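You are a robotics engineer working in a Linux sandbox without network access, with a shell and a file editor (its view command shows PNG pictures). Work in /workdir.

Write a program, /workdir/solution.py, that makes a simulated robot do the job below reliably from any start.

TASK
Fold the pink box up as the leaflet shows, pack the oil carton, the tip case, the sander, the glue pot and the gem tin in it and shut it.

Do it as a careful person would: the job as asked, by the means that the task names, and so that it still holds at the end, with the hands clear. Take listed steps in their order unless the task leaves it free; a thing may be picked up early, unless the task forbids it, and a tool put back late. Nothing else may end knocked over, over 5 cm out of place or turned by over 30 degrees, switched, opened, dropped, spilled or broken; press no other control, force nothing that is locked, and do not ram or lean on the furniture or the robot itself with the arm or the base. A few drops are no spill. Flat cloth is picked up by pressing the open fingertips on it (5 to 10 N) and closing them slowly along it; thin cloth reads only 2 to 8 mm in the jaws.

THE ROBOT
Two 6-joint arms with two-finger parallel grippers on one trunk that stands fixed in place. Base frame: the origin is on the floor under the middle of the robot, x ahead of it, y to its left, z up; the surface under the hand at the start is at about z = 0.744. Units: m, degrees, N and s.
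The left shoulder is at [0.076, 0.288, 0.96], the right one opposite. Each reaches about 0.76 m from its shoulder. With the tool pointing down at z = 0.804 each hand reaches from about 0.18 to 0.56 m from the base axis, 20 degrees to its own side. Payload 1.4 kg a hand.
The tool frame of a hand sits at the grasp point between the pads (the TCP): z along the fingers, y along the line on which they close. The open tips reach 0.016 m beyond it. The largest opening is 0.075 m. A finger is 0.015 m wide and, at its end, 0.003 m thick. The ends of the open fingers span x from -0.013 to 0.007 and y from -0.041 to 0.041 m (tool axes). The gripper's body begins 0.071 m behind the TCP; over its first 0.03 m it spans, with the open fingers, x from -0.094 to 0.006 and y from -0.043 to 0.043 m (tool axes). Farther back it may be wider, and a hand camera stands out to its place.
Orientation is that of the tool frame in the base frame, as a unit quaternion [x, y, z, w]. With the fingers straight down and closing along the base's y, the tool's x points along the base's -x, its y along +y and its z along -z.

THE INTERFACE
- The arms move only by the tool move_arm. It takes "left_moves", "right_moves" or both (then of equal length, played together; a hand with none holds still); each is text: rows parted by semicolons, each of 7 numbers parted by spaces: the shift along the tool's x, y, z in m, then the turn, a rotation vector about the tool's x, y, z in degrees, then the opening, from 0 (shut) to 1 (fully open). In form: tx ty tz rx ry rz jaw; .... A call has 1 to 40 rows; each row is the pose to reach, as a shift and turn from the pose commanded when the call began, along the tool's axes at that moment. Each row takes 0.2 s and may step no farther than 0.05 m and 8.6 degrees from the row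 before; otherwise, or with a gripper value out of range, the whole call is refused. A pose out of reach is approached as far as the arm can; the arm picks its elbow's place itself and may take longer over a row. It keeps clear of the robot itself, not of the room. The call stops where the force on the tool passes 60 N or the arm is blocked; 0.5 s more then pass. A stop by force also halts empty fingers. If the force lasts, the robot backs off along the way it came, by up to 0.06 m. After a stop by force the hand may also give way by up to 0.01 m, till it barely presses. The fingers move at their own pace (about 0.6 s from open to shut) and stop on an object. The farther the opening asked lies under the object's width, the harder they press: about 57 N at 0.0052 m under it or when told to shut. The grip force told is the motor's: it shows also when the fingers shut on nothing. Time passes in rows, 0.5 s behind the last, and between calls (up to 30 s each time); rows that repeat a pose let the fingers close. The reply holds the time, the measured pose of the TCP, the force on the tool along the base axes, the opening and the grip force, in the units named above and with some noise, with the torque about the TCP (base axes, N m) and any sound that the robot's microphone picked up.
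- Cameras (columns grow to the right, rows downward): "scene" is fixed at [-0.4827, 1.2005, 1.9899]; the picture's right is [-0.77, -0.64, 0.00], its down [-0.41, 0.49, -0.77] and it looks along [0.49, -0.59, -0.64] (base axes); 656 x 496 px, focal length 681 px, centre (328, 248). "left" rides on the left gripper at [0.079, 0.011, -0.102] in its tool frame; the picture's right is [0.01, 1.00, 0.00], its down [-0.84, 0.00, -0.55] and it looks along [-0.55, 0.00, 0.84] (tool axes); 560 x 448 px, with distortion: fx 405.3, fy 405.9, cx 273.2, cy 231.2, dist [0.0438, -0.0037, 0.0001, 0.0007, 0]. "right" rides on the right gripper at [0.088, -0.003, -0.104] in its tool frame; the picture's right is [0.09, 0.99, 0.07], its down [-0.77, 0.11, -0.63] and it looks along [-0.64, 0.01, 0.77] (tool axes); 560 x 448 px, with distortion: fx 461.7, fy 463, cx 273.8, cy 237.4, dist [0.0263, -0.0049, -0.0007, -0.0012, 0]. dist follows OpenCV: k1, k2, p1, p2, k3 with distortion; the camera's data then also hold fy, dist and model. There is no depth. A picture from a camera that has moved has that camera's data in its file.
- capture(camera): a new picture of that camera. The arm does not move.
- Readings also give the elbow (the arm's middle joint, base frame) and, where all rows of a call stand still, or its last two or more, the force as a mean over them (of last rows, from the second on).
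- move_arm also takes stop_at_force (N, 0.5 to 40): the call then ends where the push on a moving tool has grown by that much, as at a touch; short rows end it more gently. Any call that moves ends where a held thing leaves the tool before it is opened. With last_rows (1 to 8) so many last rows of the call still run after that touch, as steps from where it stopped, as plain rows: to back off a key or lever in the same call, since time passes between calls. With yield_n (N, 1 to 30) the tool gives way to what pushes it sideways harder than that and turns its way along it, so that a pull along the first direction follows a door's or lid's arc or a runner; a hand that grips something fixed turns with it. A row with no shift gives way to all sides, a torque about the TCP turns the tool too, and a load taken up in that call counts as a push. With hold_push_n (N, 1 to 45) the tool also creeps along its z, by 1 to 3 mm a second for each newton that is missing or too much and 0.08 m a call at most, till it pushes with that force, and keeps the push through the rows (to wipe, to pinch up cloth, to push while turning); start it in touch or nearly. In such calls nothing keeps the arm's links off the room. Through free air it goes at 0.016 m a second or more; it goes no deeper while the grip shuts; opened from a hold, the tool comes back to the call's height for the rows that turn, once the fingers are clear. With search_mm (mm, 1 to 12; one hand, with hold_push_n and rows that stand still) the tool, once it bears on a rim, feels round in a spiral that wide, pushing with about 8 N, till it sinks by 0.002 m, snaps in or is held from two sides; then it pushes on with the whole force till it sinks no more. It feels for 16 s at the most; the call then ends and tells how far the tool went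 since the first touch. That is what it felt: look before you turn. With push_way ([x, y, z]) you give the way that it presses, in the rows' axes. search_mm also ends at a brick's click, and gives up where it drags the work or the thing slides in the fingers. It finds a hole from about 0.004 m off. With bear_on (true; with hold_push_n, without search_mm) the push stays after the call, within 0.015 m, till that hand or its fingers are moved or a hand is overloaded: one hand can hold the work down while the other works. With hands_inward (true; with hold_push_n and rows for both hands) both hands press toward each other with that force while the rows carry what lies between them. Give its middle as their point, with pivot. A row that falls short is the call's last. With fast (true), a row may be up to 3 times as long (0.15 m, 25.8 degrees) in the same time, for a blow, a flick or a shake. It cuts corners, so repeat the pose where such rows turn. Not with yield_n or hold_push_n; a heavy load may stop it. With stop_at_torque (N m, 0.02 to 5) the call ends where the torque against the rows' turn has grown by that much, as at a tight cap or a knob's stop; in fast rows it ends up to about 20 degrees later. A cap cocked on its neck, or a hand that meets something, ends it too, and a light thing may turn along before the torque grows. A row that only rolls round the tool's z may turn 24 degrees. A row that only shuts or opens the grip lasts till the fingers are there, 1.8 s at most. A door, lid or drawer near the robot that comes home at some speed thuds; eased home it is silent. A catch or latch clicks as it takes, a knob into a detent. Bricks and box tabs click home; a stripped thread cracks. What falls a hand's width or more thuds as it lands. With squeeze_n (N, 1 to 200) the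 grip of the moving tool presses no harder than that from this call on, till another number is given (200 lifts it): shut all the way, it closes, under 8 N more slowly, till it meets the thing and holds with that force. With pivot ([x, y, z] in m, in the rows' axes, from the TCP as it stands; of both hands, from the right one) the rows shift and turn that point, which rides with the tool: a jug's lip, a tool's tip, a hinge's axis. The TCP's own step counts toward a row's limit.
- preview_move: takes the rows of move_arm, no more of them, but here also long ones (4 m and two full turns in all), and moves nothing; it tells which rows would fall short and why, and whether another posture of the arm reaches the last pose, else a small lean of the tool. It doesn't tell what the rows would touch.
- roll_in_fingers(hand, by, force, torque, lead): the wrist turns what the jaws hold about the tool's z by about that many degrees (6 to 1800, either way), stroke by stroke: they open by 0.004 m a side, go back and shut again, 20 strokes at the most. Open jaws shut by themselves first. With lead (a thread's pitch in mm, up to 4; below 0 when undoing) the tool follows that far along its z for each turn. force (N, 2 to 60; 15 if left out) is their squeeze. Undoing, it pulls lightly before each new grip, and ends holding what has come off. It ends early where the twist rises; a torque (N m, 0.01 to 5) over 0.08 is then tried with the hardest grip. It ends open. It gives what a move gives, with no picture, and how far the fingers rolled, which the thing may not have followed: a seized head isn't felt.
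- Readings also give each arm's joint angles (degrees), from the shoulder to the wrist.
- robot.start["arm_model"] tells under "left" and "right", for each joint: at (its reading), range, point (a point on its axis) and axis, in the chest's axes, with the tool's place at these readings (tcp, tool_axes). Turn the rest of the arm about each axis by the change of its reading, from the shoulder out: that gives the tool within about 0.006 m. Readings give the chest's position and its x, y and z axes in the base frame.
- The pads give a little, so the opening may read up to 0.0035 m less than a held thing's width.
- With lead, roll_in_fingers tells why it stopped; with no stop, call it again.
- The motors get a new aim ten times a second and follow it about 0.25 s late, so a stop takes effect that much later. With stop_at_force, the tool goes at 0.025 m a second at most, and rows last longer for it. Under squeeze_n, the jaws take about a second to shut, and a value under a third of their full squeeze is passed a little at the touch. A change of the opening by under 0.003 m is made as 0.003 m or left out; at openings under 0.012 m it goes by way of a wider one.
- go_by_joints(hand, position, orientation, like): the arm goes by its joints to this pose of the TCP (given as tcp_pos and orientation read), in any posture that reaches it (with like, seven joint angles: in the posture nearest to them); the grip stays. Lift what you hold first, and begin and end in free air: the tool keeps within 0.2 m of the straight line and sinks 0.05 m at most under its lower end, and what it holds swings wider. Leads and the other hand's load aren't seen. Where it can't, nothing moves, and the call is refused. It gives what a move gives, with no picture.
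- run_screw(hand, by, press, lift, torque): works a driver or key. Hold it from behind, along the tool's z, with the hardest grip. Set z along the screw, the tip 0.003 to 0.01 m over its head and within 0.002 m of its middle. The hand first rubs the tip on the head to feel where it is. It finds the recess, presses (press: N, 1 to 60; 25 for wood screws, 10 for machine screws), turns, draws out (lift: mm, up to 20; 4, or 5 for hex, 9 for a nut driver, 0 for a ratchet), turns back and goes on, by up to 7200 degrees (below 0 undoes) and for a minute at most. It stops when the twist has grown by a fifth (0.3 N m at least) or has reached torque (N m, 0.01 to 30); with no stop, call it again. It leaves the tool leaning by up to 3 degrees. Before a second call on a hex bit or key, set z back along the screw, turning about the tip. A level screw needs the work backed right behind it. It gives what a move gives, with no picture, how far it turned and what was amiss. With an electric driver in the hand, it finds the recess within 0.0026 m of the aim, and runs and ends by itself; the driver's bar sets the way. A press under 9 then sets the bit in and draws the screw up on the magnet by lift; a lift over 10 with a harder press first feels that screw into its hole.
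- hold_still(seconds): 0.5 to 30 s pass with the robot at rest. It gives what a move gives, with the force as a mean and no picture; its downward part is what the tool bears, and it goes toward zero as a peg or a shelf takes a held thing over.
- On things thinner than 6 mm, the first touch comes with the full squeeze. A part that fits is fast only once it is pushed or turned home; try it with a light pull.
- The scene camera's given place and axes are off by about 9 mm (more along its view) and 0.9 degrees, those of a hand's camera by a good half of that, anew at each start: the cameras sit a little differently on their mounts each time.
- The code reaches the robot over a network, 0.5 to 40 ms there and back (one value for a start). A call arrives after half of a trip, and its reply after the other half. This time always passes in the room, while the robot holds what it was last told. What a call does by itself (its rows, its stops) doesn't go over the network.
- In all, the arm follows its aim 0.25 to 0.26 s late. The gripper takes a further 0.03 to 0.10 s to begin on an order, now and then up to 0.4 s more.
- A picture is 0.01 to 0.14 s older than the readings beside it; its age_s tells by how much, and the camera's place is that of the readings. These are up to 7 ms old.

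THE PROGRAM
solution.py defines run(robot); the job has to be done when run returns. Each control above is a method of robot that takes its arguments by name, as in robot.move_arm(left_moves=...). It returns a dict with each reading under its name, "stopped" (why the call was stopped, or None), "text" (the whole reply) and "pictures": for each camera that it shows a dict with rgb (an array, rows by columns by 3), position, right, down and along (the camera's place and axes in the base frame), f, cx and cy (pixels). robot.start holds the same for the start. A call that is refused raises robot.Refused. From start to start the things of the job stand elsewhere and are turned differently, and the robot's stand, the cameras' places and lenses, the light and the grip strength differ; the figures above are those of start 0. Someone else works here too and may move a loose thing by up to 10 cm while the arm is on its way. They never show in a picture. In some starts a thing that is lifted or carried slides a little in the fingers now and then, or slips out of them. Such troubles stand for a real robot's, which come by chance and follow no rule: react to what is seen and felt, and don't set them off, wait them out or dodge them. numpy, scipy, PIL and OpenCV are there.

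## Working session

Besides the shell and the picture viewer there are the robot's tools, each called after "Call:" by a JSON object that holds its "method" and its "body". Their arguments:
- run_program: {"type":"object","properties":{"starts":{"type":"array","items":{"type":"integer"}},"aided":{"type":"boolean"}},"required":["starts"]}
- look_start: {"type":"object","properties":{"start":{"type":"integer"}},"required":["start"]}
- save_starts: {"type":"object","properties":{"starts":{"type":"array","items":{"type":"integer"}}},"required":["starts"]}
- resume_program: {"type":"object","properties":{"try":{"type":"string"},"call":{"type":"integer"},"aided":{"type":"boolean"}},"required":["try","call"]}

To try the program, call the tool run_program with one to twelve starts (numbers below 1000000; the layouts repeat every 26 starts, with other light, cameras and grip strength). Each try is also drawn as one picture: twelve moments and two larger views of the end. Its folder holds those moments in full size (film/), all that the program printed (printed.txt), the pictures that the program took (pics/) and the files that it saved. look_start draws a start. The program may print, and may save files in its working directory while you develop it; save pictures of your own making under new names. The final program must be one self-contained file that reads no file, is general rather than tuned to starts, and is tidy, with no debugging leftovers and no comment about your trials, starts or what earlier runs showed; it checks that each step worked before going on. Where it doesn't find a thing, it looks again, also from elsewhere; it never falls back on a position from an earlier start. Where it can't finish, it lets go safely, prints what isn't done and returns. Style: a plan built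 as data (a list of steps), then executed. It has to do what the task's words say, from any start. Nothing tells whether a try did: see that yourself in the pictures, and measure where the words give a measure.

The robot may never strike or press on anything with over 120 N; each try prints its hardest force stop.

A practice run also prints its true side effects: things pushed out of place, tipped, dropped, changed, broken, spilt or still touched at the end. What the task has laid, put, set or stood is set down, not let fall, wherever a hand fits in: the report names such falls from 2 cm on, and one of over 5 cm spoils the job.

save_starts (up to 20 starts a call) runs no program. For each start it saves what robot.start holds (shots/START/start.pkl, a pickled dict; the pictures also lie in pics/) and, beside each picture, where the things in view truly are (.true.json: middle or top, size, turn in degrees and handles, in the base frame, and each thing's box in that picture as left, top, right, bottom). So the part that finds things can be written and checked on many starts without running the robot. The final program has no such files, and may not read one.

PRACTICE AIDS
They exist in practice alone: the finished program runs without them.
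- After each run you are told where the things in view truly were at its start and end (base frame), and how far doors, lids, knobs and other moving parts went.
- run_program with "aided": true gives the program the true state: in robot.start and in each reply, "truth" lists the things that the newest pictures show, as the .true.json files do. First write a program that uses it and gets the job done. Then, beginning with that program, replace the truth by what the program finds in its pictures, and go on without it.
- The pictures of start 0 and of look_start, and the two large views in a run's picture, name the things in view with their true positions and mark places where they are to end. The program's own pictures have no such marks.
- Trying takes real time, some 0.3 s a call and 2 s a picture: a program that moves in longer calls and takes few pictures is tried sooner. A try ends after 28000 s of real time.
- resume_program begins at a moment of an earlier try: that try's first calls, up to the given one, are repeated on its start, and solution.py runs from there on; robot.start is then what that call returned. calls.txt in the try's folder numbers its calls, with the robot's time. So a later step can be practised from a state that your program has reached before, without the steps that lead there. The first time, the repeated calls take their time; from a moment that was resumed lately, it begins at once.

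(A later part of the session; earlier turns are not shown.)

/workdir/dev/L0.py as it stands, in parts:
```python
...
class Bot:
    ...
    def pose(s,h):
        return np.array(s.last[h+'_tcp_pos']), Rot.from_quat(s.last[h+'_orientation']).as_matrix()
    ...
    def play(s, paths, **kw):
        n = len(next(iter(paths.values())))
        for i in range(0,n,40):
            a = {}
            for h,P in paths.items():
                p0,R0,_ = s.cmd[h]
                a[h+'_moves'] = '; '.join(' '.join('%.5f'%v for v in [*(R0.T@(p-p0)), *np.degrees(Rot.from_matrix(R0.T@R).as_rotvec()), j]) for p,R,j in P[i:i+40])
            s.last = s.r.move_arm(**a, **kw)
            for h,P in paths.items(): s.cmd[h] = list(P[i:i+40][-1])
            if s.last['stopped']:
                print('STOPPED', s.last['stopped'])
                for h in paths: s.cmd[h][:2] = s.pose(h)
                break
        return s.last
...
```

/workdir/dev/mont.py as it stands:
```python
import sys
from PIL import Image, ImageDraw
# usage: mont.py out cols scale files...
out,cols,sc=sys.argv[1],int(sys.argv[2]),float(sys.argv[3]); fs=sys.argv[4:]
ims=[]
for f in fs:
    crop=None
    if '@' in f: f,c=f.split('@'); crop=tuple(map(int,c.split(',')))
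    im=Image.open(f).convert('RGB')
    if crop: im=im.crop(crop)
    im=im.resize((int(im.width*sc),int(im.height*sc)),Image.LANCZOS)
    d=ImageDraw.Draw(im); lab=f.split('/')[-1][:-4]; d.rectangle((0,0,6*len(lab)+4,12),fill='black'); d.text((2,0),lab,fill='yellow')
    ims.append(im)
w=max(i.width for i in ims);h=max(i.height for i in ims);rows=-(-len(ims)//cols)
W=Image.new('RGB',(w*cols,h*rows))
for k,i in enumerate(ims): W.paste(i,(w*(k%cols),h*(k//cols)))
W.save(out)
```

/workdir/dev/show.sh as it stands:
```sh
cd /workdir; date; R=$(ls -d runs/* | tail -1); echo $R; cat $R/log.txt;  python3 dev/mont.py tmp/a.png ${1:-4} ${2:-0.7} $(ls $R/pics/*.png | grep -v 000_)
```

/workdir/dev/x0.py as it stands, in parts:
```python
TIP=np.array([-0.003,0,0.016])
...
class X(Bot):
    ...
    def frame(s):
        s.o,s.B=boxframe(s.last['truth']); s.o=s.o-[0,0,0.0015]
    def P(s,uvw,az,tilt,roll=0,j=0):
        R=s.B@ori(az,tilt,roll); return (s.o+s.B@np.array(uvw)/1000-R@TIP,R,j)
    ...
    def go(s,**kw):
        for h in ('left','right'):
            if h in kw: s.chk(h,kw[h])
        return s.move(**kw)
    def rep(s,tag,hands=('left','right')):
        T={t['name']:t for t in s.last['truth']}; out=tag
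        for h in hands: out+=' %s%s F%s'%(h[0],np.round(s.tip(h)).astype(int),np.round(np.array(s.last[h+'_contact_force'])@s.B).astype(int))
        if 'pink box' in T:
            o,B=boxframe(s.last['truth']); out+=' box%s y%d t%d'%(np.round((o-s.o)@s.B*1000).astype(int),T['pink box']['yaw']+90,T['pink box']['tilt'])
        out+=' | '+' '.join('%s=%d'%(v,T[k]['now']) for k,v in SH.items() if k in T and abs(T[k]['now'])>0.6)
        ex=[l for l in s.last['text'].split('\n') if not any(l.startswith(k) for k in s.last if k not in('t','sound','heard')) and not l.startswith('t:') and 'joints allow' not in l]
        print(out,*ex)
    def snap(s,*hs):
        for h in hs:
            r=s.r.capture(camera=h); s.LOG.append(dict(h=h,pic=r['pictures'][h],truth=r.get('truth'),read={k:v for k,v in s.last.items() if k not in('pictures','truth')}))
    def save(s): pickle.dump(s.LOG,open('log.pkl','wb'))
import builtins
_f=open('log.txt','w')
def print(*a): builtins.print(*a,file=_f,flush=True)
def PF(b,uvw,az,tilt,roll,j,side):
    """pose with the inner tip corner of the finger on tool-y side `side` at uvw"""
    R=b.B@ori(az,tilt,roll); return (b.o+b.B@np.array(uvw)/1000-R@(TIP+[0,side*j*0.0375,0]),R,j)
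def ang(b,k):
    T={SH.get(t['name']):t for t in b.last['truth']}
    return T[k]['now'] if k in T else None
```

View /workdir/tmp/a.png

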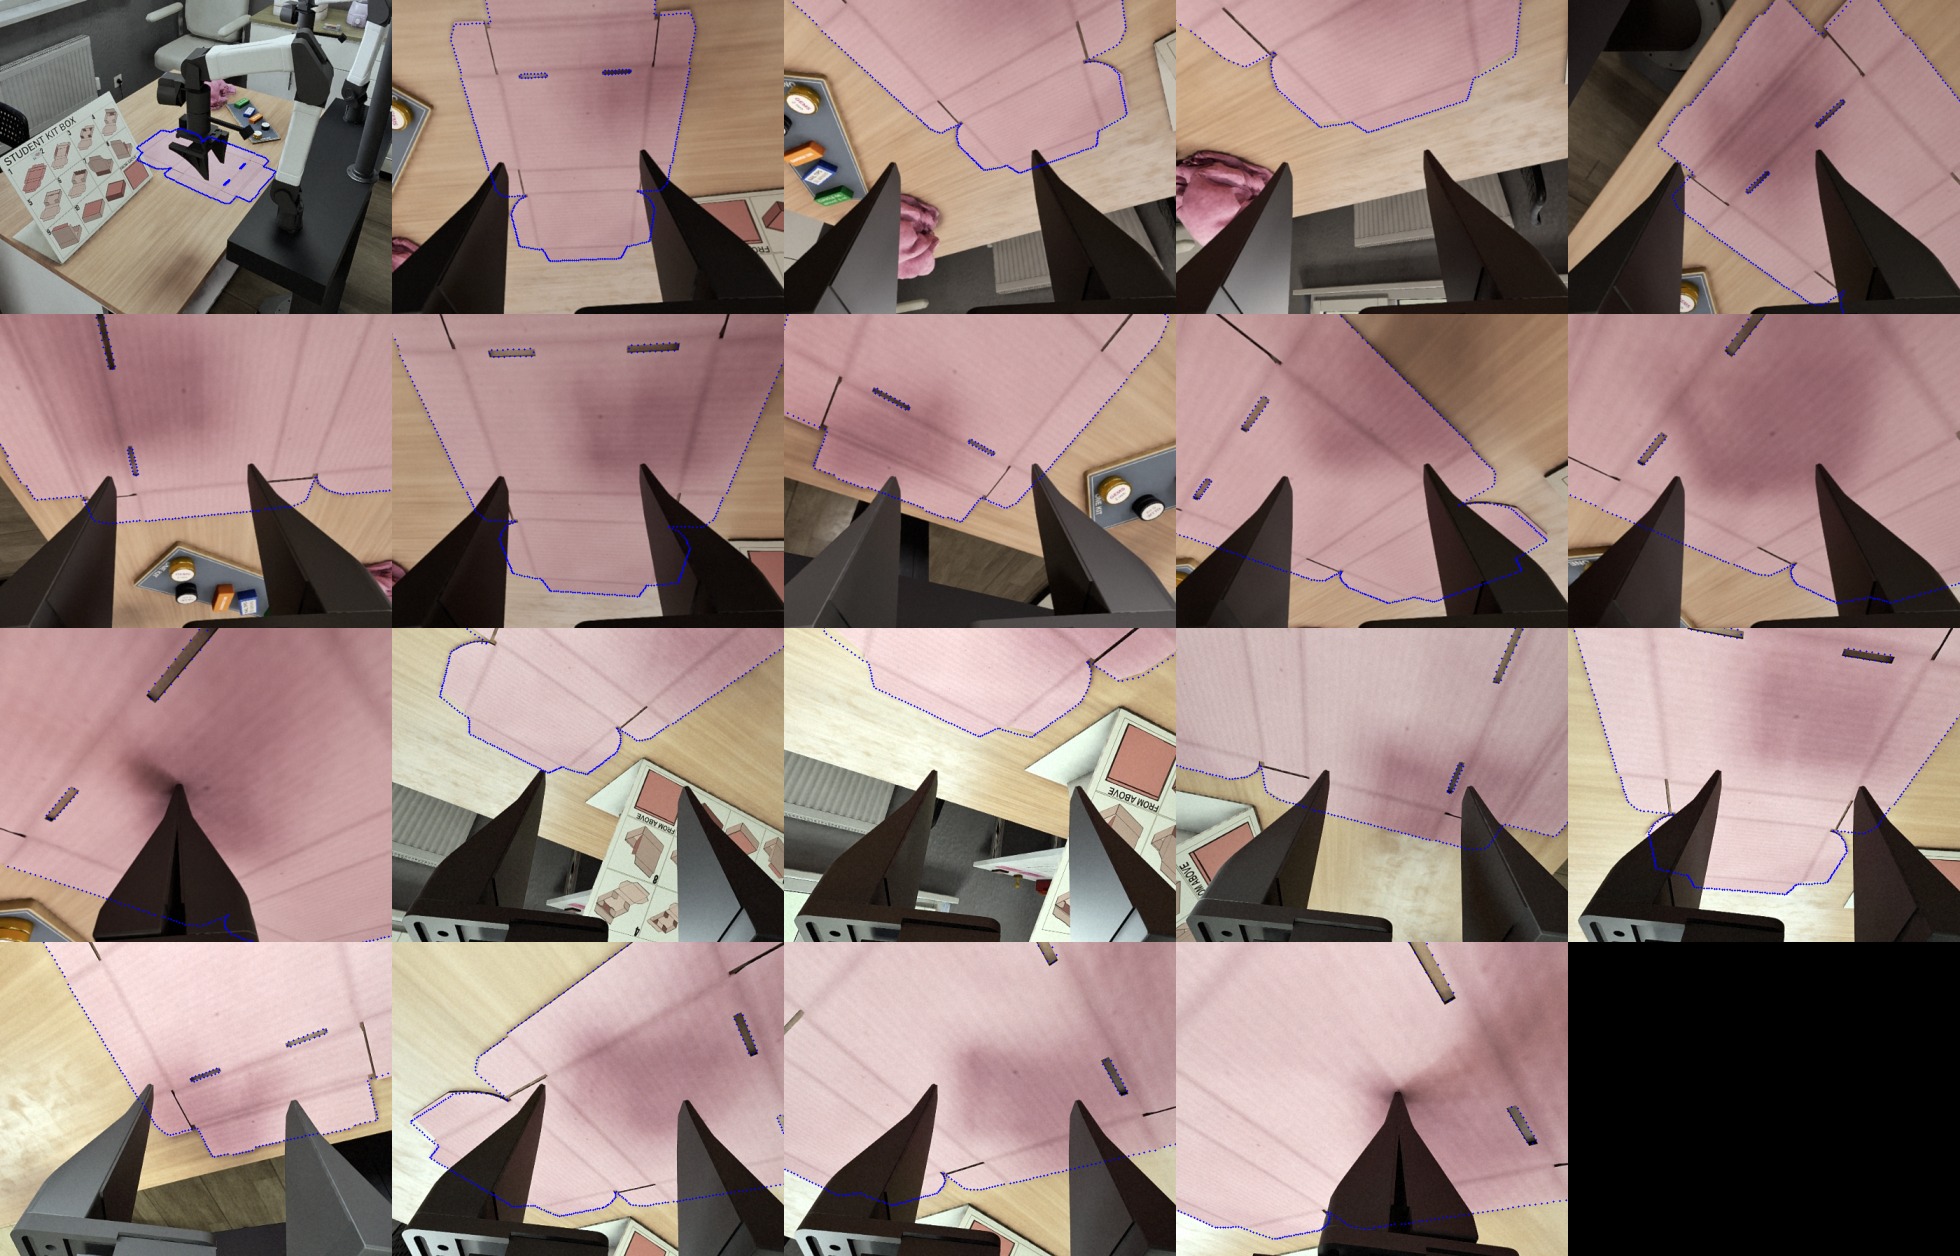

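```bash
cd /workdir; cat > dev/e3.py <<'E'
def run(robot):
    b=X(robot); P=b.P
    b.go(right=P([0,-170,100],0,0,0),left=P([0,60,100],0,0))
    b.go(left=P([0,60,20],-60,0))
    b.go(left=P([0,60,-70],-60,0),step=0.01); b.snap('right'); b.rep('down')
    for tilt,roll,j in [(15,-90,1),(8,-90,1),(25,-90,1),(0,-90,0),(-8,-90,0),(0,0,0),(-10,0,0),(0,0,0.6),(8,0,0.6)]:
      for push in (25,45):
        side=-1 if roll==-90 else 0
        Q=lambda v,w:PF(b,[0,-v,w],90,tilt,roll,j,side)
        def tip():
            p,R=b.pose('right'); return np.r_[np.round((p+R@(TIP+[0,side*j*0.0375,0])-b.o)@b.B*1000)[1:],np.round(b.last['right_contact_force'][1:])].astype(int)
        e=145+(0 if j==1 else 3 if roll else 7)
        b.go(right=Q(e+6,25)); b.go(right=Q(e+6,-8),step=0.01); out=[tip()]
        b.go(right=Q(e-push,-6-push*0.25),step=0.005); out+=[tip(),ang(b,'RS')]
        if push==25: b.snap('right')
        for w in (2,10,18,26):
            b.go(right=Q(e-push,w),step=0.003); out+=[tip(),ang(b,'RS')]
            if tip()[1]>10: break
        b.go(right=Q(e+20,16),step=0.01); out+=['rest',ang(b,'RS')]
        print(tilt,roll,j,push,*[','.join(map(str,o)) if isinstance(o,np.ndarray) else '(%s)'%o for o in out])
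        if ang(b,'RS')>0.6:
            b.go(right=Q(e+20,50)); b.go(right=Q(e-15,50)); b.go(right=Q(e-15,-8)); b.go(right=Q(e-15,50))
        b.frame()
    b.go(left=P([0,60,100],-90,30,0,1),right=P([0,-100,100],0,0,0,0.2))
    for roll in (0,90,45):
        b.go(left=P([0,30,110],-90,35,0,1),right=P([0,-40,100],roll,0,0,0.2),nmin=4); b.snap('left')
    b.save()
E
cat dev/L0.py dev/x0.py dev/e3.py > solution.py
```

```text
(no output)
```

Call:
{"method": "run_program", "body": {"starts": [15], "aided": true}}

```text
start 15: the program ran to its end; ended at 217 s after 164 calls; force stops 0; side effects: none; picture: runs/008_start15/film.png
truly, at the start (base frame, m): pink box middle [0.407, 0.054, 0.741], turned -92.0 degrees; oil carton middle [0.534, -0.373, 0.757], turned 80.0 degrees; pink box inside top [0.409, 0.054, 0.742], turned -92.0 degrees; tip case middle [0.472, -0.321, 0.756], turned 96.0 degrees; sander middle [0.426, -0.288, 0.757], turned 80.0 degrees; glue pot middle [0.368, -0.253, 0.757], turned 171.0 degrees; gem tin middle [0.367, -0.18, 0.758], turned -13.0 degrees; pink box wall top middle [0.279, 0.059, 0.741], turned to -0.0 degrees (shut 90.0, open 0.0); pink box inner wall middle [0.252, 0.06, 0.741], turned to 0.0 degrees (shut 90.0, open 0.0); pink box front wall middle [0.307, 0.058, 0.741], turned to -0.0 degrees (shut 90.0, open 0.0); pink box right front ear middle [0.301, -0.063, 0.741], turned to -0.0 degrees (shut 90.0, open 0.0); kit goods board middle [0.444, -0.285, 0.744], turned -131.0 degrees; pink box right side middle [0.403, -0.066, 0.741], turned to 0.0 degrees (shut 90.0, open 0.0); pink box left front ear middle [0.309, 0.178, 0.741], turned to -0.0 degrees (shut 90.0, open 0.0); pink box left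 side middle [0.412, 0.175, 0.741], turned to 0.0 degrees (shut 90.0, open 0.0); pink box back wall middle [0.508, 0.051, 0.741], turned to -0.0 degrees (shut 90.0, open 0.0)
truly, at the end (base frame, m): pink box middle [0.423, 0.062, 0.741], turned -94.0 degrees; oil carton middle [0.535, -0.378, 0.757], turned 84.0 degrees; pink box inside top [0.425, 0.062, 0.742], turned -94.0 degrees; tip case middle [0.47, -0.33, 0.756], turned 100.0 degrees; sander middle [0.423, -0.3, 0.757], turned 84.0 degrees; glue pot middle [0.363, -0.266, 0.757], turned 174.0 degrees; gem tin middle [0.358, -0.194, 0.758], turned -9.0 degrees; pink box right side middle [0.414, -0.059, 0.741], turned to 0.0 degrees (shut 90.0, open 0.0); pink box right front ear middle [0.312, -0.051, 0.741], turned to 0.0 degrees (shut 90.0, open 0.0); pink box right back ear middle [0.514, -0.066, 0.741], turned to 0.0 degrees (shut 90.0, open 0.0); pink box left side middle [0.432, 0.182, 0.741], turned to 0.1 degrees (shut 90.0, open 0.0); pink box front wall middle [0.322, 0.069, 0.741], turned to 0.1 degrees (shut 90.0, open 0.0); pink box left front ear middle [0.33, 0.189, 0.741], turned to 0.1 degrees (shut 90.0, open 0.0); pink box wall top middle [0.295, 0.071, 0.741], turned to -0.0 degrees (shut 90.0, open 0.0); pink box back wall middle [0.523, 0.054, 0.741], turned to -0.0 degrees (shut 90.0, open 0.0); pink box left back ear middle [0.532, 0.174, 0.741], turned to 0.3 degrees (shut 90.0, open 0.0)
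truly, parts that move: pink box wall top turns from 90 (shut) to 0 (open) degrees: -0 at the start, -0 to -0 on the way, -0 at the end; pink box inner wall turns from 90 (shut) to 0 (open) degrees: 0 at the start, 0 to 0 on the way, 0 at the end; pink box front wall turns from 90 (shut) to 0 (open) degrees: -0 at the start, -0 to 0.1 on the way, 0.1 at the end; pink box right front ear turns from 90 (shut) to 0 (open) degrees: -0 at the start, -0 to -0 on the way, 0 at the end; pink box right side turns from 90 (shut) to 0 (open) degrees: 0 at the start, 0 to 0 on the way, 0 at the end; pink box left front ear turns from 90 (shut) to 0 (open) degrees: -0 at the start, -0 to 0.1 on the way, 0.1 at the end; pink box left side turns from 90 (shut) to 0 (open) degrees: 0 at the start, 0 to 0.1 on the way, 0.1 at the end; pink box back wall turns from 90 (shut) to 0 (open) degrees: -0 at the start, -0 to -0 on the way, -0 at the end
```

```bash
bash /workdir/dev/show.sh; cd /workdir; R=$(ls -d runs/* | tail -1); python3 dev/mont.py tmp/a.png 3 2 $(for f in $(ls $R/pics/*left.png | grep -v 000_); do echo $f@120,150,420,448; done)
```

```text
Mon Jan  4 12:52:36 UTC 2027
runs/008_start15
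down l[ 2 61 -1] F[-7  2 31] r[   1 -169  102] F[-2 -1 -1] box[0 0 1] y-2 t0 | 
15 -90 1 25 -152,1,-3,7 -150,0,-8,6 (0.0) -150,0,-6,6 (0.0) -150,0,-5,7 (0.0) -150,0,-6,6 (0.0) -150,0,-5,7 (0.0) (rest) (0.0)
15 -90 1 45 -152,-1,-4,20 -148,-3,-11,25 (0.0) -148,-2,-6,16 (0.0) -149,-1,-6,13 (0.0) -149,-1,-6,13 (0.0) -149,-1,-5,13 (0.0) (rest) (0.0)
8 -90 1 25 -151,-3,-4,24 -149,-4,-10,26 (0.0) -149,-3,-7,20 (0.0) -149,-2,-5,18 (0.0) -149,-2,-3,14 (0.0) -149,-1,-8,12 (0.0) (rest) (0.0)
8 -90 1 45 -152,-3,-3,25 -148,-3,-10,26 (0.0) -148,-2,-6,19 (0.0) -148,-2,-3,15 (0.0) -148,-1,-1,10 (0.0) -148,-1,-4,8 (0.0) (rest) (0.0)
25 -90 1 25 -154,0,-4,26 -150,0,-12,32 (0.0) -151,1,-8,24 (0.0) -151,1,-5,20 (0.0) -150,2,-4,16 (0.0) -150,2,-3,10 (0.0) (rest) (0.0)
25 -90 1 45 -153,0,-4,26 -148,-3,-14,34 (0.0) -148,0,-8,24 (0.0) -148,1,-8,21 (0.0) -148,1,-7,17 (0.0) -148,1,-5,12 (0.0) (rest) (0.0)
0 -90 0 25 -155,-2,-1,24 -151,-3,-6,26 (0.0) -151,-2,-1,19 (0.0) -151,-1,-2,16 (0.0) -151,-1,0,12 (0.0) -151,-1,0,9 (0.0) (rest) (0.0)
0 -90 0 45 -155,-2,-1,25 -149,-3,-8,26 (0.0) -149,-2,-2,19 (0.0) -149,-1,-2,15 (0.0) -149,-1,-1,13 (0.0) -149,-1,0,7 (0.0) (rest) (0.0)
-8 -90 0 25 -155,-3,0,22 -151,-3,-2,23 (0.0) -151,-2,1,18 (0.0) -151,-2,2,14 (0.0) -151,-1,3,11 (0.0) -151,-1,2,8 (0.0) (rest) (0.0)
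-8 -90 0 45 -155,-3,-1,24 -150,-4,-4,23 (0.0) -150,-3,-1,17 (0.0) -150,-2,1,13 (0.0) -150,-2,0,11 (0.0) -150,-1,2,7 (0.0) (rest) (0.0)
0 0 0 25 -162,-4,2,26 -159,-5,-2,25 (0.0) -159,-4,1,19 (0.0) -159,-4,2,16 (0.0) -160,-4,4,12 (0.0) -160,-3,2,8 (0.0) (rest) (0.0)
0 0 0 45 -162,-4,1,26 -159,-6,-2,25 (0.0) -159,-4,3,18 (0.0) -159,-3,4,14 (0.0) -159,-3,4,11 (0.0) -159,-3,4,7 (0.0) (rest) (0.0)
-10 0 0 25 -162,-5,3,25 -161,-5,1,24 (0.0) -162,-4,6,18 (0.0) -162,-3,8,13 (0.0) -162,-3,8,10 (0.0) -162,-3,8,6 (0.0) (rest) (0.0)
-10 0 0 45 -181,-5,3,24 -179,-5,0,22 (0.0) -179,-4,7,14 (0.0) -179,-4,7,10 (0.0) -179,-3,6,6 (0.0) -179,-3,6,4 (0.0) (rest) (0.0)
0 0 0.6 25 -184,-1,4,23 -182,-2,2,23 (0.0) -182,-1,4,15 (0.0) -182,-1,4,12 (0.0) -183,0,5,7 (0.0) -183,0,5,2 (0.0) (rest) (0.0)
0 0 0.6 45 -218,-3,2,24 -213,-5,-4,25 (0.0) -213,-3,0,15 (0.0) -213,-3,0,11 (0.0) -213,-2,0,7 (0.0) -213,-2,-1,3 (0.0) (rest) (0.0)
8 0 0.6 25 -218,-2,1,28 -214,-4,-3,29 (0.0) -214,-3,-2,20 (0.0) -215,-2,1,15 (0.0) -214,-2,-1,11 (0.0) -214,-1,0,7 (0.0) (rest) (0.0)
8 0 0.6 45 -223,-2,1,29 -218,-5,-6,29 (0.0) -218,-3,-4,18 (0.0) -218,-3,-2,14 (0.0) -217,-2,-3,9 (0.0) -218,-2,-2,6 (0.0) (rest) (0.0)
```

View /workdir/tmp/a.png

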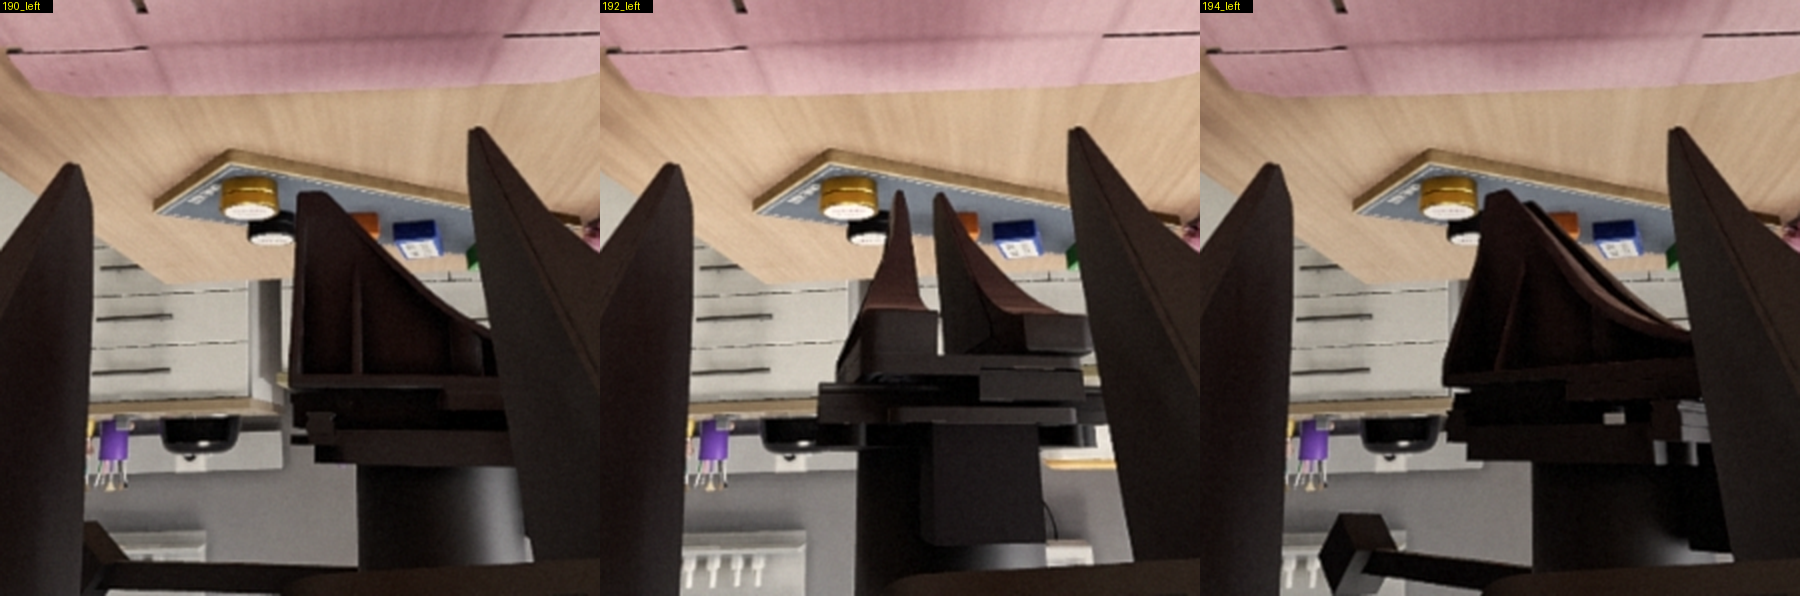

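```bash
cd /workdir; python3 - <<'E'
s=open('dev/lib0.py').read()
s=s.replace("""            if s.last['stopped']:
                print('STOPPED', s.last['stopped'])
""","""            ex=[l for l in s.last['text'].split('\\n') if l.split(':')[0] not in s.r.start and 'joints allow' not in l]
            if ex: print('  !!',*ex)
            for h in paths:
                if h+' hand out of reach' in s.last['text']: s.cmd[h][:2] = s.pose(h)
            if s.last['stopped']:
                print('STOPPED', s.last['stopped'])
""")
open('dev/lib0.py','w').write(s)
s=open('dev/e3.py').read()
s=s.replace("[0,60,20],-60,0","[0,60,20],-90,15,90").replace("[0,60,-70],-60,0","[0,60,-70],-90,15,90")
s=s[:s.index("    b.go(left=P([0,60,100],-90,30")]+"    b.save()\n"
s=s.replace(",(0,0,0.6),(8,0,0.6)",",(0,0,0.6)").replace("(-8,-90,0),","")
open('dev/e3.py','w').write(s)
E
cat dev/lib0.py dev/kin.py dev/cam0.py dev/fit0.py > dev/L0.py
cat dev/L0.py dev/x0.py dev/e3.py > solution.py
```

```text
(no output)
```

Call:
{"method": "run_program", "body": {"starts": [15], "aided": true}}

```text
start 15: the program ran to its end; ended at 171 s after 143 calls; force stops 1, the hardest at 60 N; side effects: the hand isn't clear of starter box; picture: runs/009_start15/film.png
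truly, at the start (base frame, m): pink box middle [0.407, 0.054, 0.741], turned -92.0 degrees; oil carton middle [0.534, -0.373, 0.757], turned 80.0 degrees; pink box inside top [0.409, 0.054, 0.742], turned -92.0 degrees; tip case middle [0.472, -0.321, 0.756], turned 96.0 degrees; sander middle [0.426, -0.288, 0.757], turned 80.0 degrees; glue pot middle [0.368, -0.253, 0.757], turned 171.0 degrees; gem tin middle [0.367, -0.18, 0.758], turned -13.0 degrees; pink box wall top middle [0.279, 0.059, 0.741], turned to -0.0 degrees (shut 90.0, open 0.0); pink box inner wall middle [0.252, 0.06, 0.741], turned to 0.0 degrees (shut 90.0, open 0.0); pink box front wall middle [0.307, 0.058, 0.741], turned to -0.0 degrees (shut 90.0, open 0.0); pink box right front ear middle [0.301, -0.063, 0.741], turned to -0.0 degrees (shut 90.0, open 0.0); kit goods board middle [0.444, -0.285, 0.744], turned -131.0 degrees; pink box right side middle [0.403, -0.066, 0.741], turned to 0.0 degrees (shut 90.0, open 0.0); pink box left front ear middle [0.309, 0.178, 0.741], turned to -0.0 degrees (shut 90.0, open 0.0); pink box left side middle [0.412, 0.175, 0.741], turned to 0.0 degrees (shut 90.0, open 0.0); pink box back wall middle [0.508, 0.051, 0.741], turned to -0.0 degrees (shut 90.0, open 0.0)
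truly, at the end (base frame, m): pink box middle [0.422, 0.13, 0.741], turned -101.0 degrees; oil carton middle [0.534, -0.373, 0.757], turned 80.0 degrees; pink box inside top [0.424, 0.129, 0.742], turned -101.0 degrees; tip case middle [0.472, -0.321, 0.756], turned 96.0 degrees; sander middle [0.426, -0.288, 0.757], turned 80.0 degrees; glue pot middle [0.368, -0.253, 0.757], turned 171.0 degrees; gem tin middle [0.367, -0.18, 0.758], turned -13.0 degrees; pink box right side middle [0.4, 0.011, 0.741], turned to -0.1 degrees (shut 90.0, open 0.0); pink box front wall middle [0.323, 0.148, 0.741], turned to 0.0 degrees (shut 90.0, open 0.0); pink box right back ear middle [0.499, -0.007, 0.741], turned to 1.2 degrees (shut 90.0, open 0.0); pink box right front ear middle [0.299, 0.03, 0.741], turned to 1.2 degrees (shut 90.0, open 0.0); pink box back wall middle [0.521, 0.111, 0.741], turned to -0.0 degrees (shut 90.0, open 0.0); pink box wall top middle [0.296, 0.153, 0.741], turned to 0.0 degrees (shut 90.0, open 0.0); pink box left side middle [0.445, 0.248, 0.741], turned to 1.0 degrees (shut 90.0, open 0.0); pink box inner wall middle [0.27, 0.158, 0.741], turned to 0.0 degrees (shut 90.0, open 0.0); pink box left front ear middle [0.344, 0.267, 0.741], turned to 0.1 degrees (shut 90.0, open 0.0)
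truly, parts that move: pink box wall top turns from 90 (shut) to 0 (open) degrees: -0 at the start, -0 to -0 on the way, 0 at the end; pink box inner wall turns from 90 (shut) to 0 (open) degrees: 0 at the start, 0 to 0 on the way, 0 at the end; pink box front wall turns from 90 (shut) to 0 (open) degrees: -0 at the start, -0 to -0 on the way, 0 at the end; pink box right front ear turns from 90 (shut) to 0 (open) degrees: -0 at the start, -0 to 1.2 on the way, 1.2 at the end; pink box right side turns from 90 (shut) to 0 (open) degrees: 0 at the start, -0.1 to 10.4 on the way, -0.1 at the end; pink box left front ear turns from 90 (shut) to 0 (open) degrees: -0 at the start, -0 to 0.1 on the way, 0.1 at the end; pink box left side turns from 90 (shut) to 0 (open) degrees: 0 at the start, 0 to 1.1 on the way, 1 at the end; pink box back wall turns from 90 (shut) to 0 (open) degrees: -0 at the start, -0 to -0 on the way, -0 at the end
```

```bash
bash /workdir/dev/show.sh; cd /workdir; R=$(ls -d runs/* | tail -1); python3 dev/mont.py tmp/a.png 4 1.5 $(for f in $(ls $R/pics/*right.png | grep -v 000_ | tail -n +2); do echo $f@160,140,460,300; done)
```

```text
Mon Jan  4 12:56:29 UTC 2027
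runs/009_start15
down l[ 0 59 -3] F[-6  9 32] r[   1 -169  102] F[-2 -1 -1] box[0 0 1] y-2 t0 | 
15 -90 1 25 -152,1,-1,6 -149,0,-8,8 (0.0) -140,2,-4,1 (0.0) -140,3,-4,-1 (1.4) -135,9,1,-2 (0.6) -126,20,0,-2 (0.6) (rest) (0.6)
15 -90 1 45 -152,1,-3,5 -149,-1,-10,10 (0.6) -140,1,-6,0 (0.6) -140,1,-6,-2 (0.6) -139,5,-6,-2 (4.7) -139,10,-5,-4 (10.4) (rest) (0.1)
8 -90 1 25 -150,0,-3,6 -143,0,-6,5 (0.1) -140,1,-6,0 (0.1) -140,3,-4,-1 (1.9) -140,7,-3,-4 (6.5) -126,22,0,-2 (0.2) (rest) (0.2)
8 -90 1 45 -151,0,-1,5 -139,2,-11,10 (0.2) -113,4,-2,1 (-0.0) -109,6,-1,-1 (-0.0) -106,13,-1,-1 (-0.0) (rest) (-0.0)
25 -90 1 25 -150,2,-2,7 -146,2,-10,8 (-0.0) -147,3,-8,5 (-0.0) -141,4,-5,1 (-0.0) -133,8,-1,-2 (1.0) -124,20,1,0 (1.0) (rest) (1.0)
25 -90 1 45 -150,2,-1,6 -145,1,-12,15 (-0.0) -145,2,-8,6 (-0.0) -139,3,-8,3 (-0.0) -139,4,-6,-2 (-0.0) -139,8,-8,-2 (5.7) (rest) (0.2)
0 -90 0 25 -153,0,-1,4 -151,0,-9,5 (0.2) -144,1,-4,1 (0.1) -144,1,-3,-2 (0.3) -132,14,-2,-2 (1.0) (rest) (1.0)
  !! stops so far: 1, the hardest at 60 N stopped in row 2 (right hand): the force on the tool passed its limit at 60 N (the readings are from after the stop); the commanded pose is now the measured one
STOPPED stopped in row 2 (right hand): the force on the tool passed its limit at 60 N (the readings are from after the stop); the commanded pose is now the measured one
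  !! stops so far: 1, the hardest at 60 N
  !! stops so far: 1, the hardest at 60 N
  !! stops so far: 1, the hardest at 60 N
  !! stops so far: 1, the hardest at 60 N
  !! stops so far: 1, the hardest at 60 N
  !! stops so far: 1, the hardest at 60 N
  !! stops so far: 1, the hardest at 60 N
  !! stops so far: 1, the hardest at 60 N
0 -90 0 45 -153,0,0,6 -147,-1,-10,8 (-0.0) -115,2,0,1 (-0.0) -113,4,2,-3 (-0.0) -108,13,-3,-1 (-0.0) (rest) (-0.0)
  !! stops so far: 1, the hardest at 60 N
  !! stops so far: 1, the hardest at 60 N
  !! stops so far: 1, the hardest at 60 N
  !! stops so far: 1, the hardest at 60 N
  !! stops so far: 1, the hardest at 60 N
  !! stops so far: 1, the hardest at 60 N
  !! stops so far: 1, the hardest at 60 N
0 0 0 25 -156,-1,-1,5 -155,-2,-8,5 (-0.0) -138,0,3,-1 (-0.0) -134,4,0,-2 (-0.0) -130,12,0,-1 (-0.0) (rest) (-0.0)
  !! stops so far: 1, the hardest at 60 N
  !! stops so far: 1, the hardest at 60 N
  !! stops so far: 1, the hardest at 60 N
  !! stops so far: 1, the hardest at 60 N
  !! stops so far: 1, the hardest at 60 N
  !! stops so far: 1, the hardest at 60 N
  !! stops so far: 1, the hardest at 60 N
  !! stops so far: 1, the hardest at 60 N
0 0 0 45 -157,-1,0,6 -155,-2,-14,7 (-0.0) -127,1,1,1 (-0.0) -123,3,1,-1 (-0.0) -122,8,-2,-5 (2.2) -114,22,-1,0 (0.8) (rest) (0.8)
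  !! stops so far: 1, the hardest at 60 N
  !! stops so far: 1, the hardest at 60 N
  !! stops so far: 1, the hardest at 60 N
  !! stops so far: 1, the hardest at 60 N
  !! stops so far: 1, the hardest at 60 N
  !! stops so far: 1, the hardest at 60 N
  !! right hand out of reach, approached as far as the arm can: row 3 (row 3: the arm would meet the other arm; short by 0.005 m and 0.0 degrees) stops so far: 1, the hardest at 60 N
  !! right hand out of reach, approached as far as the arm can: row 2 (row 2: the arm would meet the other arm; short by 0.005 m and 0.0 degrees) stops so far: 1, the hardest at 60 N
  !! right hand out of reach, approached as far as the arm can: row 2 (row 2: the arm would meet the other arm; short by 0.006 m and 0.0 degrees) stops so far: 1, the hardest at 60 N
  !! right hand out of reach, approached as far as the arm can: row 1 (row 1: the arm would meet the other arm; short by 0.003 m and 0.0 degrees) stops so far: 1, the hardest at 60 N
  !! right hand out of reach, approached as far as the arm can: row 2 (row 2: the arm would meet the other arm; short by 0.006 m and 0.0 degrees) stops so far: 1, the hardest at 60 N
  !! stops so far: 1, the hardest at 60 N
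-10 0 0 25 -154,0,1,5 -154,0,-4,4 (0.8) -153,0,-4,3 (0.8) -153,0,-4,4 (0.8) -153,0,-4,4 (0.8) -153,0,-3,3 (0.8) (rest) (0.8)
  !! stops so far: 1, the hardest at 60 N
  !! right hand out of reach, approached as far as the arm can: row 1 (row 1: the arm would meet the other arm; short by 0.022 m and 0.0 degrees) stops so far: 1, the hardest at 60 N
  !! right hand out of reach, approached as far as the arm can: row 1 (row 1: the arm would meet the other arm; short by 0.021 m and 1.0 degrees) stops so far: 1, the hardest at 60 N
  !! right hand out of reach, approached as far as the arm can: row 1 (row 1: the arm would meet the other arm; short by 0.021 m and 1.0 degrees) stops so far: 1, the hardest at 60 N
  !! stops so far: 1, the hardest at 60 N
  !! stops so far: 1, the hardest at 60 N
  !! right hand out of reach, approached as far as the arm can: row 3 (row 3: the arm would meet the other arm; short by 0.006 m and 0.0 degrees) stops so far: 1, the hardest at 60 N
  !! right hand out of reach, approached as far as the arm can: row 1 (row 1: the arm would meet the other arm; short by 0.003 m and 0.0 degrees) stops so far: 1, the hardest at 60 N
UNREACH right [0.4032 0.0151 0.7658] [ 47.  86.  14.  88.  96. -33.] 0.0022
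  !! right hand out of reach, approached as far as the arm can: row 2 (row 2: the arm would meet the other arm; short by 0.006 m and 0.0 degrees) stops so far: 1, the hardest at 60 N
  !! right hand out of reach, approached as far as the arm can: row 2 (row 2: the arm would meet the other arm; short by 0.005 m and 0.0 degrees) stops so far: 1, the hardest at 60 N
UNREACH right [0.4032 0.0151 0.7818] [ 47.  86.  11.  88.  96. -33.] 0.0016
  !! right hand out of reach, approached as far as the arm can: row 2 (row 2: the arm would meet the other arm; short by 0.005 m and 0.0 degrees) stops so far: 1, the hardest at 60 N
  !! stops so far: 1, the hardest at 60 N
-10 0 0 45 -157,-1,-2,5 -155,0,-4,4 (0.8) -155,0,-5,4 (0.8) -155,0,-4,4 (0.8) -155,0,-4,4 (0.8) -155,0,-4,4 (0.8) (rest) (0.8)
  !! stops so far: 1, the hardest at 60 N
  !! right hand out of reach, approached as far as the arm can: row 1 (row 1: the arm would meet the other arm; short by 0.019 m and 0.0 degrees) stops so far: 1, the hardest at 60 N
  !! right hand out of reach, approached as far as the arm can: row 1 (row 1: the arm would meet the other arm; short by 0.026 m and 1.0 degrees) stops so far: 1, the hardest at 60 N
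  !! right hand out of reach, approached as far as the arm can: row 1 (row 1: the arm would meet the other arm; short by 0.018 m and 2.0 degrees) stops so far: 1, the hardest at 60 N
  !! stops so far: 1, the hardest at 60 N
  !! stops so far: 1, the hardest at 60 N
  !! stops so far: 1, the hardest at 60 N
  !! stops so far: 1, the hardest at 60 N
  !! stops so far: 1, the hardest at 60 N
  !! stops so far: 1, the hardest at 60 N
  !! stops so far: 1, the hardest at 60 N
  !! stops so far: 1, the hardest at 60 N
0 0 0.6 25 -157,0,-1,6 -154,-1,-8,8 (0.8) -147,0,-11,4 (-0.0) -144,1,-1,-2 (-0.0) -140,6,4,-3 (1.6) -134,19,1,0 (1.1) (rest) (1.1)
  !! stops so far: 1, the hardest at 60 N
  !! stops so far: 1, the hardest at 60 N
  !! stops so far: 1, the hardest at 60 N
  !! stops so far: 1, the hardest at 60 N
  !! stops so far: 1, the hardest at 60 N
  !! stops so far: 1, the hardest at 60 N
  !! right hand out of reach, approached as far as the arm can: row 8 (row 8: the arm would meet the other arm; short by 0.005 m and 0.0 degrees) stops so far: 1, the hardest at 60 N
  !! right hand out of reach, approached as far as the arm can: row 2 (row 2: the arm would meet the other arm; short by 0.005 m and 1.0 degrees) stops so far: 1, the hardest at 60 N
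  !! right hand out of reach, approached as far as the arm can: row 1 (row 1: the arm would meet the other arm; short by 0.003 m and 0.0 degrees) stops so far: 1, the hardest at 60 N
  !! right hand out of reach, approached as far as the arm can: row 2 (row 2: the arm would meet the other arm; short by 0.006 m and 1.0 degrees) stops so far: 1, the hardest at 60 N
  !! right hand out of reach, approached as far as the arm can: row 1 (row 1: the arm would meet the other arm; short by 0.003 m and 0.0 degrees) stops so far: 1, the hardest at 60 N
  !! stops so far: 1, the hardest at 60 N
0 0 0.6 45 -157,0,0,7 -154,0,-7,6 (-0.1) -154,0,-6,7 (-0.1) -154,0,-7,6 (-0.1) -154,0,-7,7 (-0.1) -154,0,-6,7 (-0.1) (rest) (-0.1)
```

View /workdir/tmp/a.png

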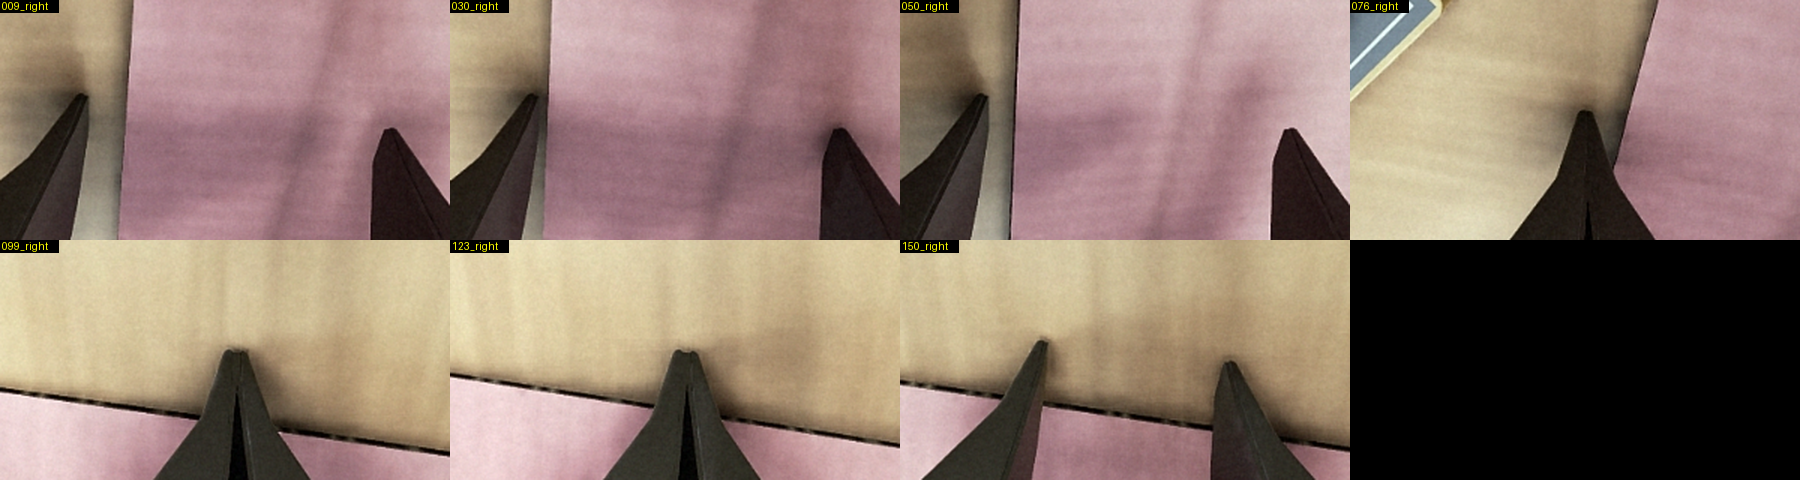

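```bash
cd /workdir
sed -i "s/and 'joints allow' not in l\]/and 'joints allow' not in l and 'stops so far' not in l]/" dev/lib0.py dev/x0.py
sed -i "s/        print(out,\*ex)/        print(out)/" dev/x0.py
cat > dev/e3.py <<'E'
def run(robot):
    b=X(robot); P=b.P
    b.go(right=P([0,-170,100],0,0,0),left=P([0,60,100],0,0))
    b.go(left=P([0,70,20],-90,20,90))
    b.go(left=P([0,70,-45],-90,20,90),step=0.01); b.snap('right'); b.rep('down')
    Q=lambda v,w,t=18,j=1:PF(b,[0,-v,w],90,t,-90,j,-1)
    def A(th,r,t=0,tl=18,j=1):
        c,s=np.cos(np.radians(th)),np.sin(np.radians(th)); return Q(96.5+r*c-t*s,1.5+r*s+t*c,tl,j)
    b.go(right=Q(151,25)); b.go(right=Q(151,-8),step=0.01)
    b.go(right=Q(105,-6),step=0.005); b.rep('push',['right'])
    for th in (0,10,20,30,40,50):
        b.go(right=A(th,8,16),step=0.003,nmin=2); b.rep('th%d'%th,['right'])
    b.snap('right')
    b.go(right=Q(155,20),step=0.01); b.rep('off',['right'])
    b.go(right=Q(155,3,40,0),step=0.01); b.rep('under',['right'])
    for th in (0,30,60,90,120,140,160,180):
        b.go(right=A(th,30,0,40,0),step=0.006); b.rep('th%d'%th,['right'])
        if th>=60:
            b.go(right=A(th-30,30,0,40,0),step=0.01);b.go(right=A(th-60,36,0,40,0),step=0.01); b.rep('   back',['right'])
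            b.go(right=A(th-30,30,0,40,0),step=0.01)
    b.go(right=A(90,40,0,40,0)); b.go(right=A(40,60,0,40,0)); b.rep('off')
    for t in (2,10,30):
        b.last=robot.hold_still(seconds=t); b.rep('wait',[])
    b.snap('scene','left','right')
E
cat dev/lib0.py dev/kin.py dev/cam0.py dev/fit0.py > dev/L0.py
cat dev/L0.py dev/x0.py dev/e3.py > solution.py
```

```text
(no output)
```

Call:
{"method": "run_program", "body": {"starts": [15], "aided": true}}

```text
start 15: the program ran to its end; ended at 94 s after 50 calls; force stops 0; side effects: starter box is still touched; picture: runs/010_start15/film.png
truly, at the start (base frame, m): pink box middle [0.407, 0.054, 0.741], turned -92.0 degrees; oil carton middle [0.534, -0.373, 0.757], turned 80.0 degrees; pink box inside top [0.409, 0.054, 0.742], turned -92.0 degrees; tip case middle [0.472, -0.321, 0.756], turned 96.0 degrees; sander middle [0.426, -0.288, 0.757], turned 80.0 degrees; glue pot middle [0.368, -0.253, 0.757], turned 171.0 degrees; gem tin middle [0.367, -0.18, 0.758], turned -13.0 degrees; pink box wall top middle [0.279, 0.059, 0.741], turned to -0.0 degrees (shut 90.0, open 0.0); pink box inner wall middle [0.252, 0.06, 0.741], turned to 0.0 degrees (shut 90.0, open 0.0); pink box front wall middle [0.307, 0.058, 0.741], turned to -0.0 degrees (shut 90.0, open 0.0); pink box right front ear middle [0.301, -0.063, 0.741], turned to -0.0 degrees (shut 90.0, open 0.0); kit goods board middle [0.444, -0.285, 0.744], turned -131.0 degrees; pink box right side middle [0.403, -0.066, 0.741], turned to 0.0 degrees (shut 90.0, open 0.0); pink box left front ear middle [0.309, 0.178, 0.741], turned to -0.0 degrees (shut 90.0, open 0.0); pink box left side middle [0.412, 0.175, 0.741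], turned to 0.0 degrees (shut 90.0, open 0.0); pink box back wall middle [0.508, 0.051, 0.741], turned to -0.0 degrees (shut 90.0, open 0.0)
truly, at the end (base frame, m): pink box middle [0.409, 0.049, 0.741], turned -93.0 degrees; pink box inside top [0.41, 0.049, 0.742], turned -93.0 degrees; gem tin middle [0.367, -0.18, 0.758], turned -13.0 degrees; pink box left side middle [0.414, 0.17, 0.741], turned to 0.0 degrees (shut 90.0, open 0.0); pink box right side middle [0.403, -0.071, 0.741], turned to -0.0 degrees (shut 90.0, open 0.0); pink box left front ear middle [0.312, 0.175, 0.741], turned to 0.0 degrees (shut 90.0, open 0.0); pink box left back ear middle [0.515, 0.165, 0.741], turned to 0.0 degrees (shut 90.0, open 0.0); pink box right front ear middle [0.301, -0.066, 0.741], turned to -0.0 degrees (shut 90.0, open 0.0); pink box right back ear middle [0.503, -0.076, 0.741], turned to 0.0 degrees (shut 90.0, open 0.0); pink box front wall middle [0.308, 0.054, 0.741], turned to 0.0 degrees (shut 90.0, open 0.0); pink box back wall middle [0.509, 0.044, 0.741], turned to 0.0 degrees (shut 90.0, open 0.0); pink box wall top middle [0.281, 0.055, 0.741], turned to -0.0 degrees (shut 90.0, open 0.0); pink box inner wall middle [0.254, 0.057, 0.741], turned to -0.0 degrees (shut 90.0, open 0.0); kit goods board middle [0.444, -0.285, 0.744], turned -131.0 degrees; pink box left lid wing middle [0.613, 0.15, 0.741], turned to 0.0 degrees (shut 90.0, open 0.0); pink box right lid wing middle [0.602, -0.07, 0.741], turned to -0.0 degrees (shut 90.0, open 0.0)
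truly, parts that move: pink box wall top turns from 90 (shut) to 0 (open) degrees: -0 at the start, -0 to -0 on the way, -0 at the end; pink box inner wall turns from 90 (shut) to 0 (open) degrees: 0 at the start, 0 to 0 on the way, -0 at the end; pink box front wall turns from 90 (shut) to 0 (open) degrees: -0 at the start, -0 to -0 on the way, 0 at the end; pink box right front ear turns from 90 (shut) to 0 (open) degrees: -0 at the start, -0 to -0 on the way, -0 at the end; pink box right side turns from 90 (shut) to 0 (open) degrees: 0 at the start, 0 to 8.6 on the way, -0 at the end; pink box left front ear turns from 90 (shut) to 0 (open) degrees: -0 at the start, -0 to -0 on the way, 0 at the end; pink box left side turns from 90 (shut) to 0 (open) degrees: 0 at the start, 0 to 0 on the way, 0 at the end; pink box back wall turns from 90 (shut) to 0 (open) degrees: -0 at the start, -0 to -0 on the way, 0 at the end
```

```bash
bash /workdir/dev/show.sh 3 0.8
```

```text
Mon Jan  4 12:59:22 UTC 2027
runs/010_start15
down l[ 2 67 -2] F[-3  5 20] r[   0 -169  102] F[-2 -1  0] box[ 2 -2  1] y-2 t0 | 
push r[  -1 -110    8] F[-2 -9  7] box[ 2 -2  1] y-2 t0 | 
th0 r[  -1 -104   11] F[ 1 -6 -3] box[ 2 -2  1] y-2 t0 | RS=2
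th10 r[  -1 -104   13] F[ 1 -7 -1] box[ 2 -2  1] y-2 t0 | RS=4
th20 r[  -1 -104   15] F[ 0 -8 -2] box[ 2 -2  1] y-2 t0 | RS=7
th30 r[  -1 -103   15] F[-1 -9 -1] box[ 2 -2  1] y-2 t0 | RS=8
th40 r[  -1 -103   15] F[ -2 -10  -1] box[ 2 -2  1] y-2 t0 | RS=8
th50 r[  -2 -103   14] F[ -3 -11  -1] box[ 1 -2  1] y-2 t0 | RS=8
off r[  -2 -120   29] F[-1  0  2] box[ 1 -2  1] y-2 t0 | 
under r[   1 -155    6] F[3 2 0] box[ 1 -3  1] y-2 t0 | 
th0 r[  -1 -149    6] F[  0 -11   4] box[ 1 -3  1] y-2 t0 | 
th30 r[  -1 -145    6] F[ 2 -7  1] box[ 1 -3  1] y-2 t0 | 
th60 r[  -2 -144    6] F[ 0 -8 -1] box[ 1 -3  1] y-2 t0 | 
   back r[  -1 -146    5] F[-2 -6  6] box[ 1 -3  1] y-2 t0 | 
th90 r[  -2 -143    6] F[ -2 -13  -2] box[ 2 -3  1] y-2 t0 | 
   back r[   0 -131   19] F[ 7  2 -2] box[ 2 -3  1] y-2 t0 | 
th120 r[ -2 -83  29] F[-1 -2 -3] box[ 2 -3  1] y-2 t0 | 
   back r[  -1 -114   30] F[ 3  1 -1] box[ 2 -3  1] y-2 t0 | 
th140 r[ -1 -75  22] F[-3 -3  2] box[ 2 -3  1] y-2 t0 | 
   back r[   0 -102   34] F[ 3  2 -1] box[ 2 -3  1] y-2 t0 | 
th160 r[ -1 -70  13] F[-5 -2  2] box[ 2 -3  1] y-2 t0 | 
   back r[  1 -90  34] F[ 3  1 -1] box[ 1 -3  1] y-2 t0 | 
th180 r[ -1 -70   9] F[ 2 -2  1] box[ 2 -3  1] y-2 t0 | 
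   back r[  0 -77  31] F[ 2  2 -2] box[ 2 -3  1] y-2 t0 | 
off l[ 2 66 -2] F[-3  7 20] r[   1 -142   37] F[ 3  2 -2] box[ 2 -3  1] y-3 t0 | 
wait box[ 2 -4  1] y-3 t0 | 
wait box[ 2 -4  1] y-3 t0 | 
wait box[ 2 -5  1] y-3 t0 | 
```

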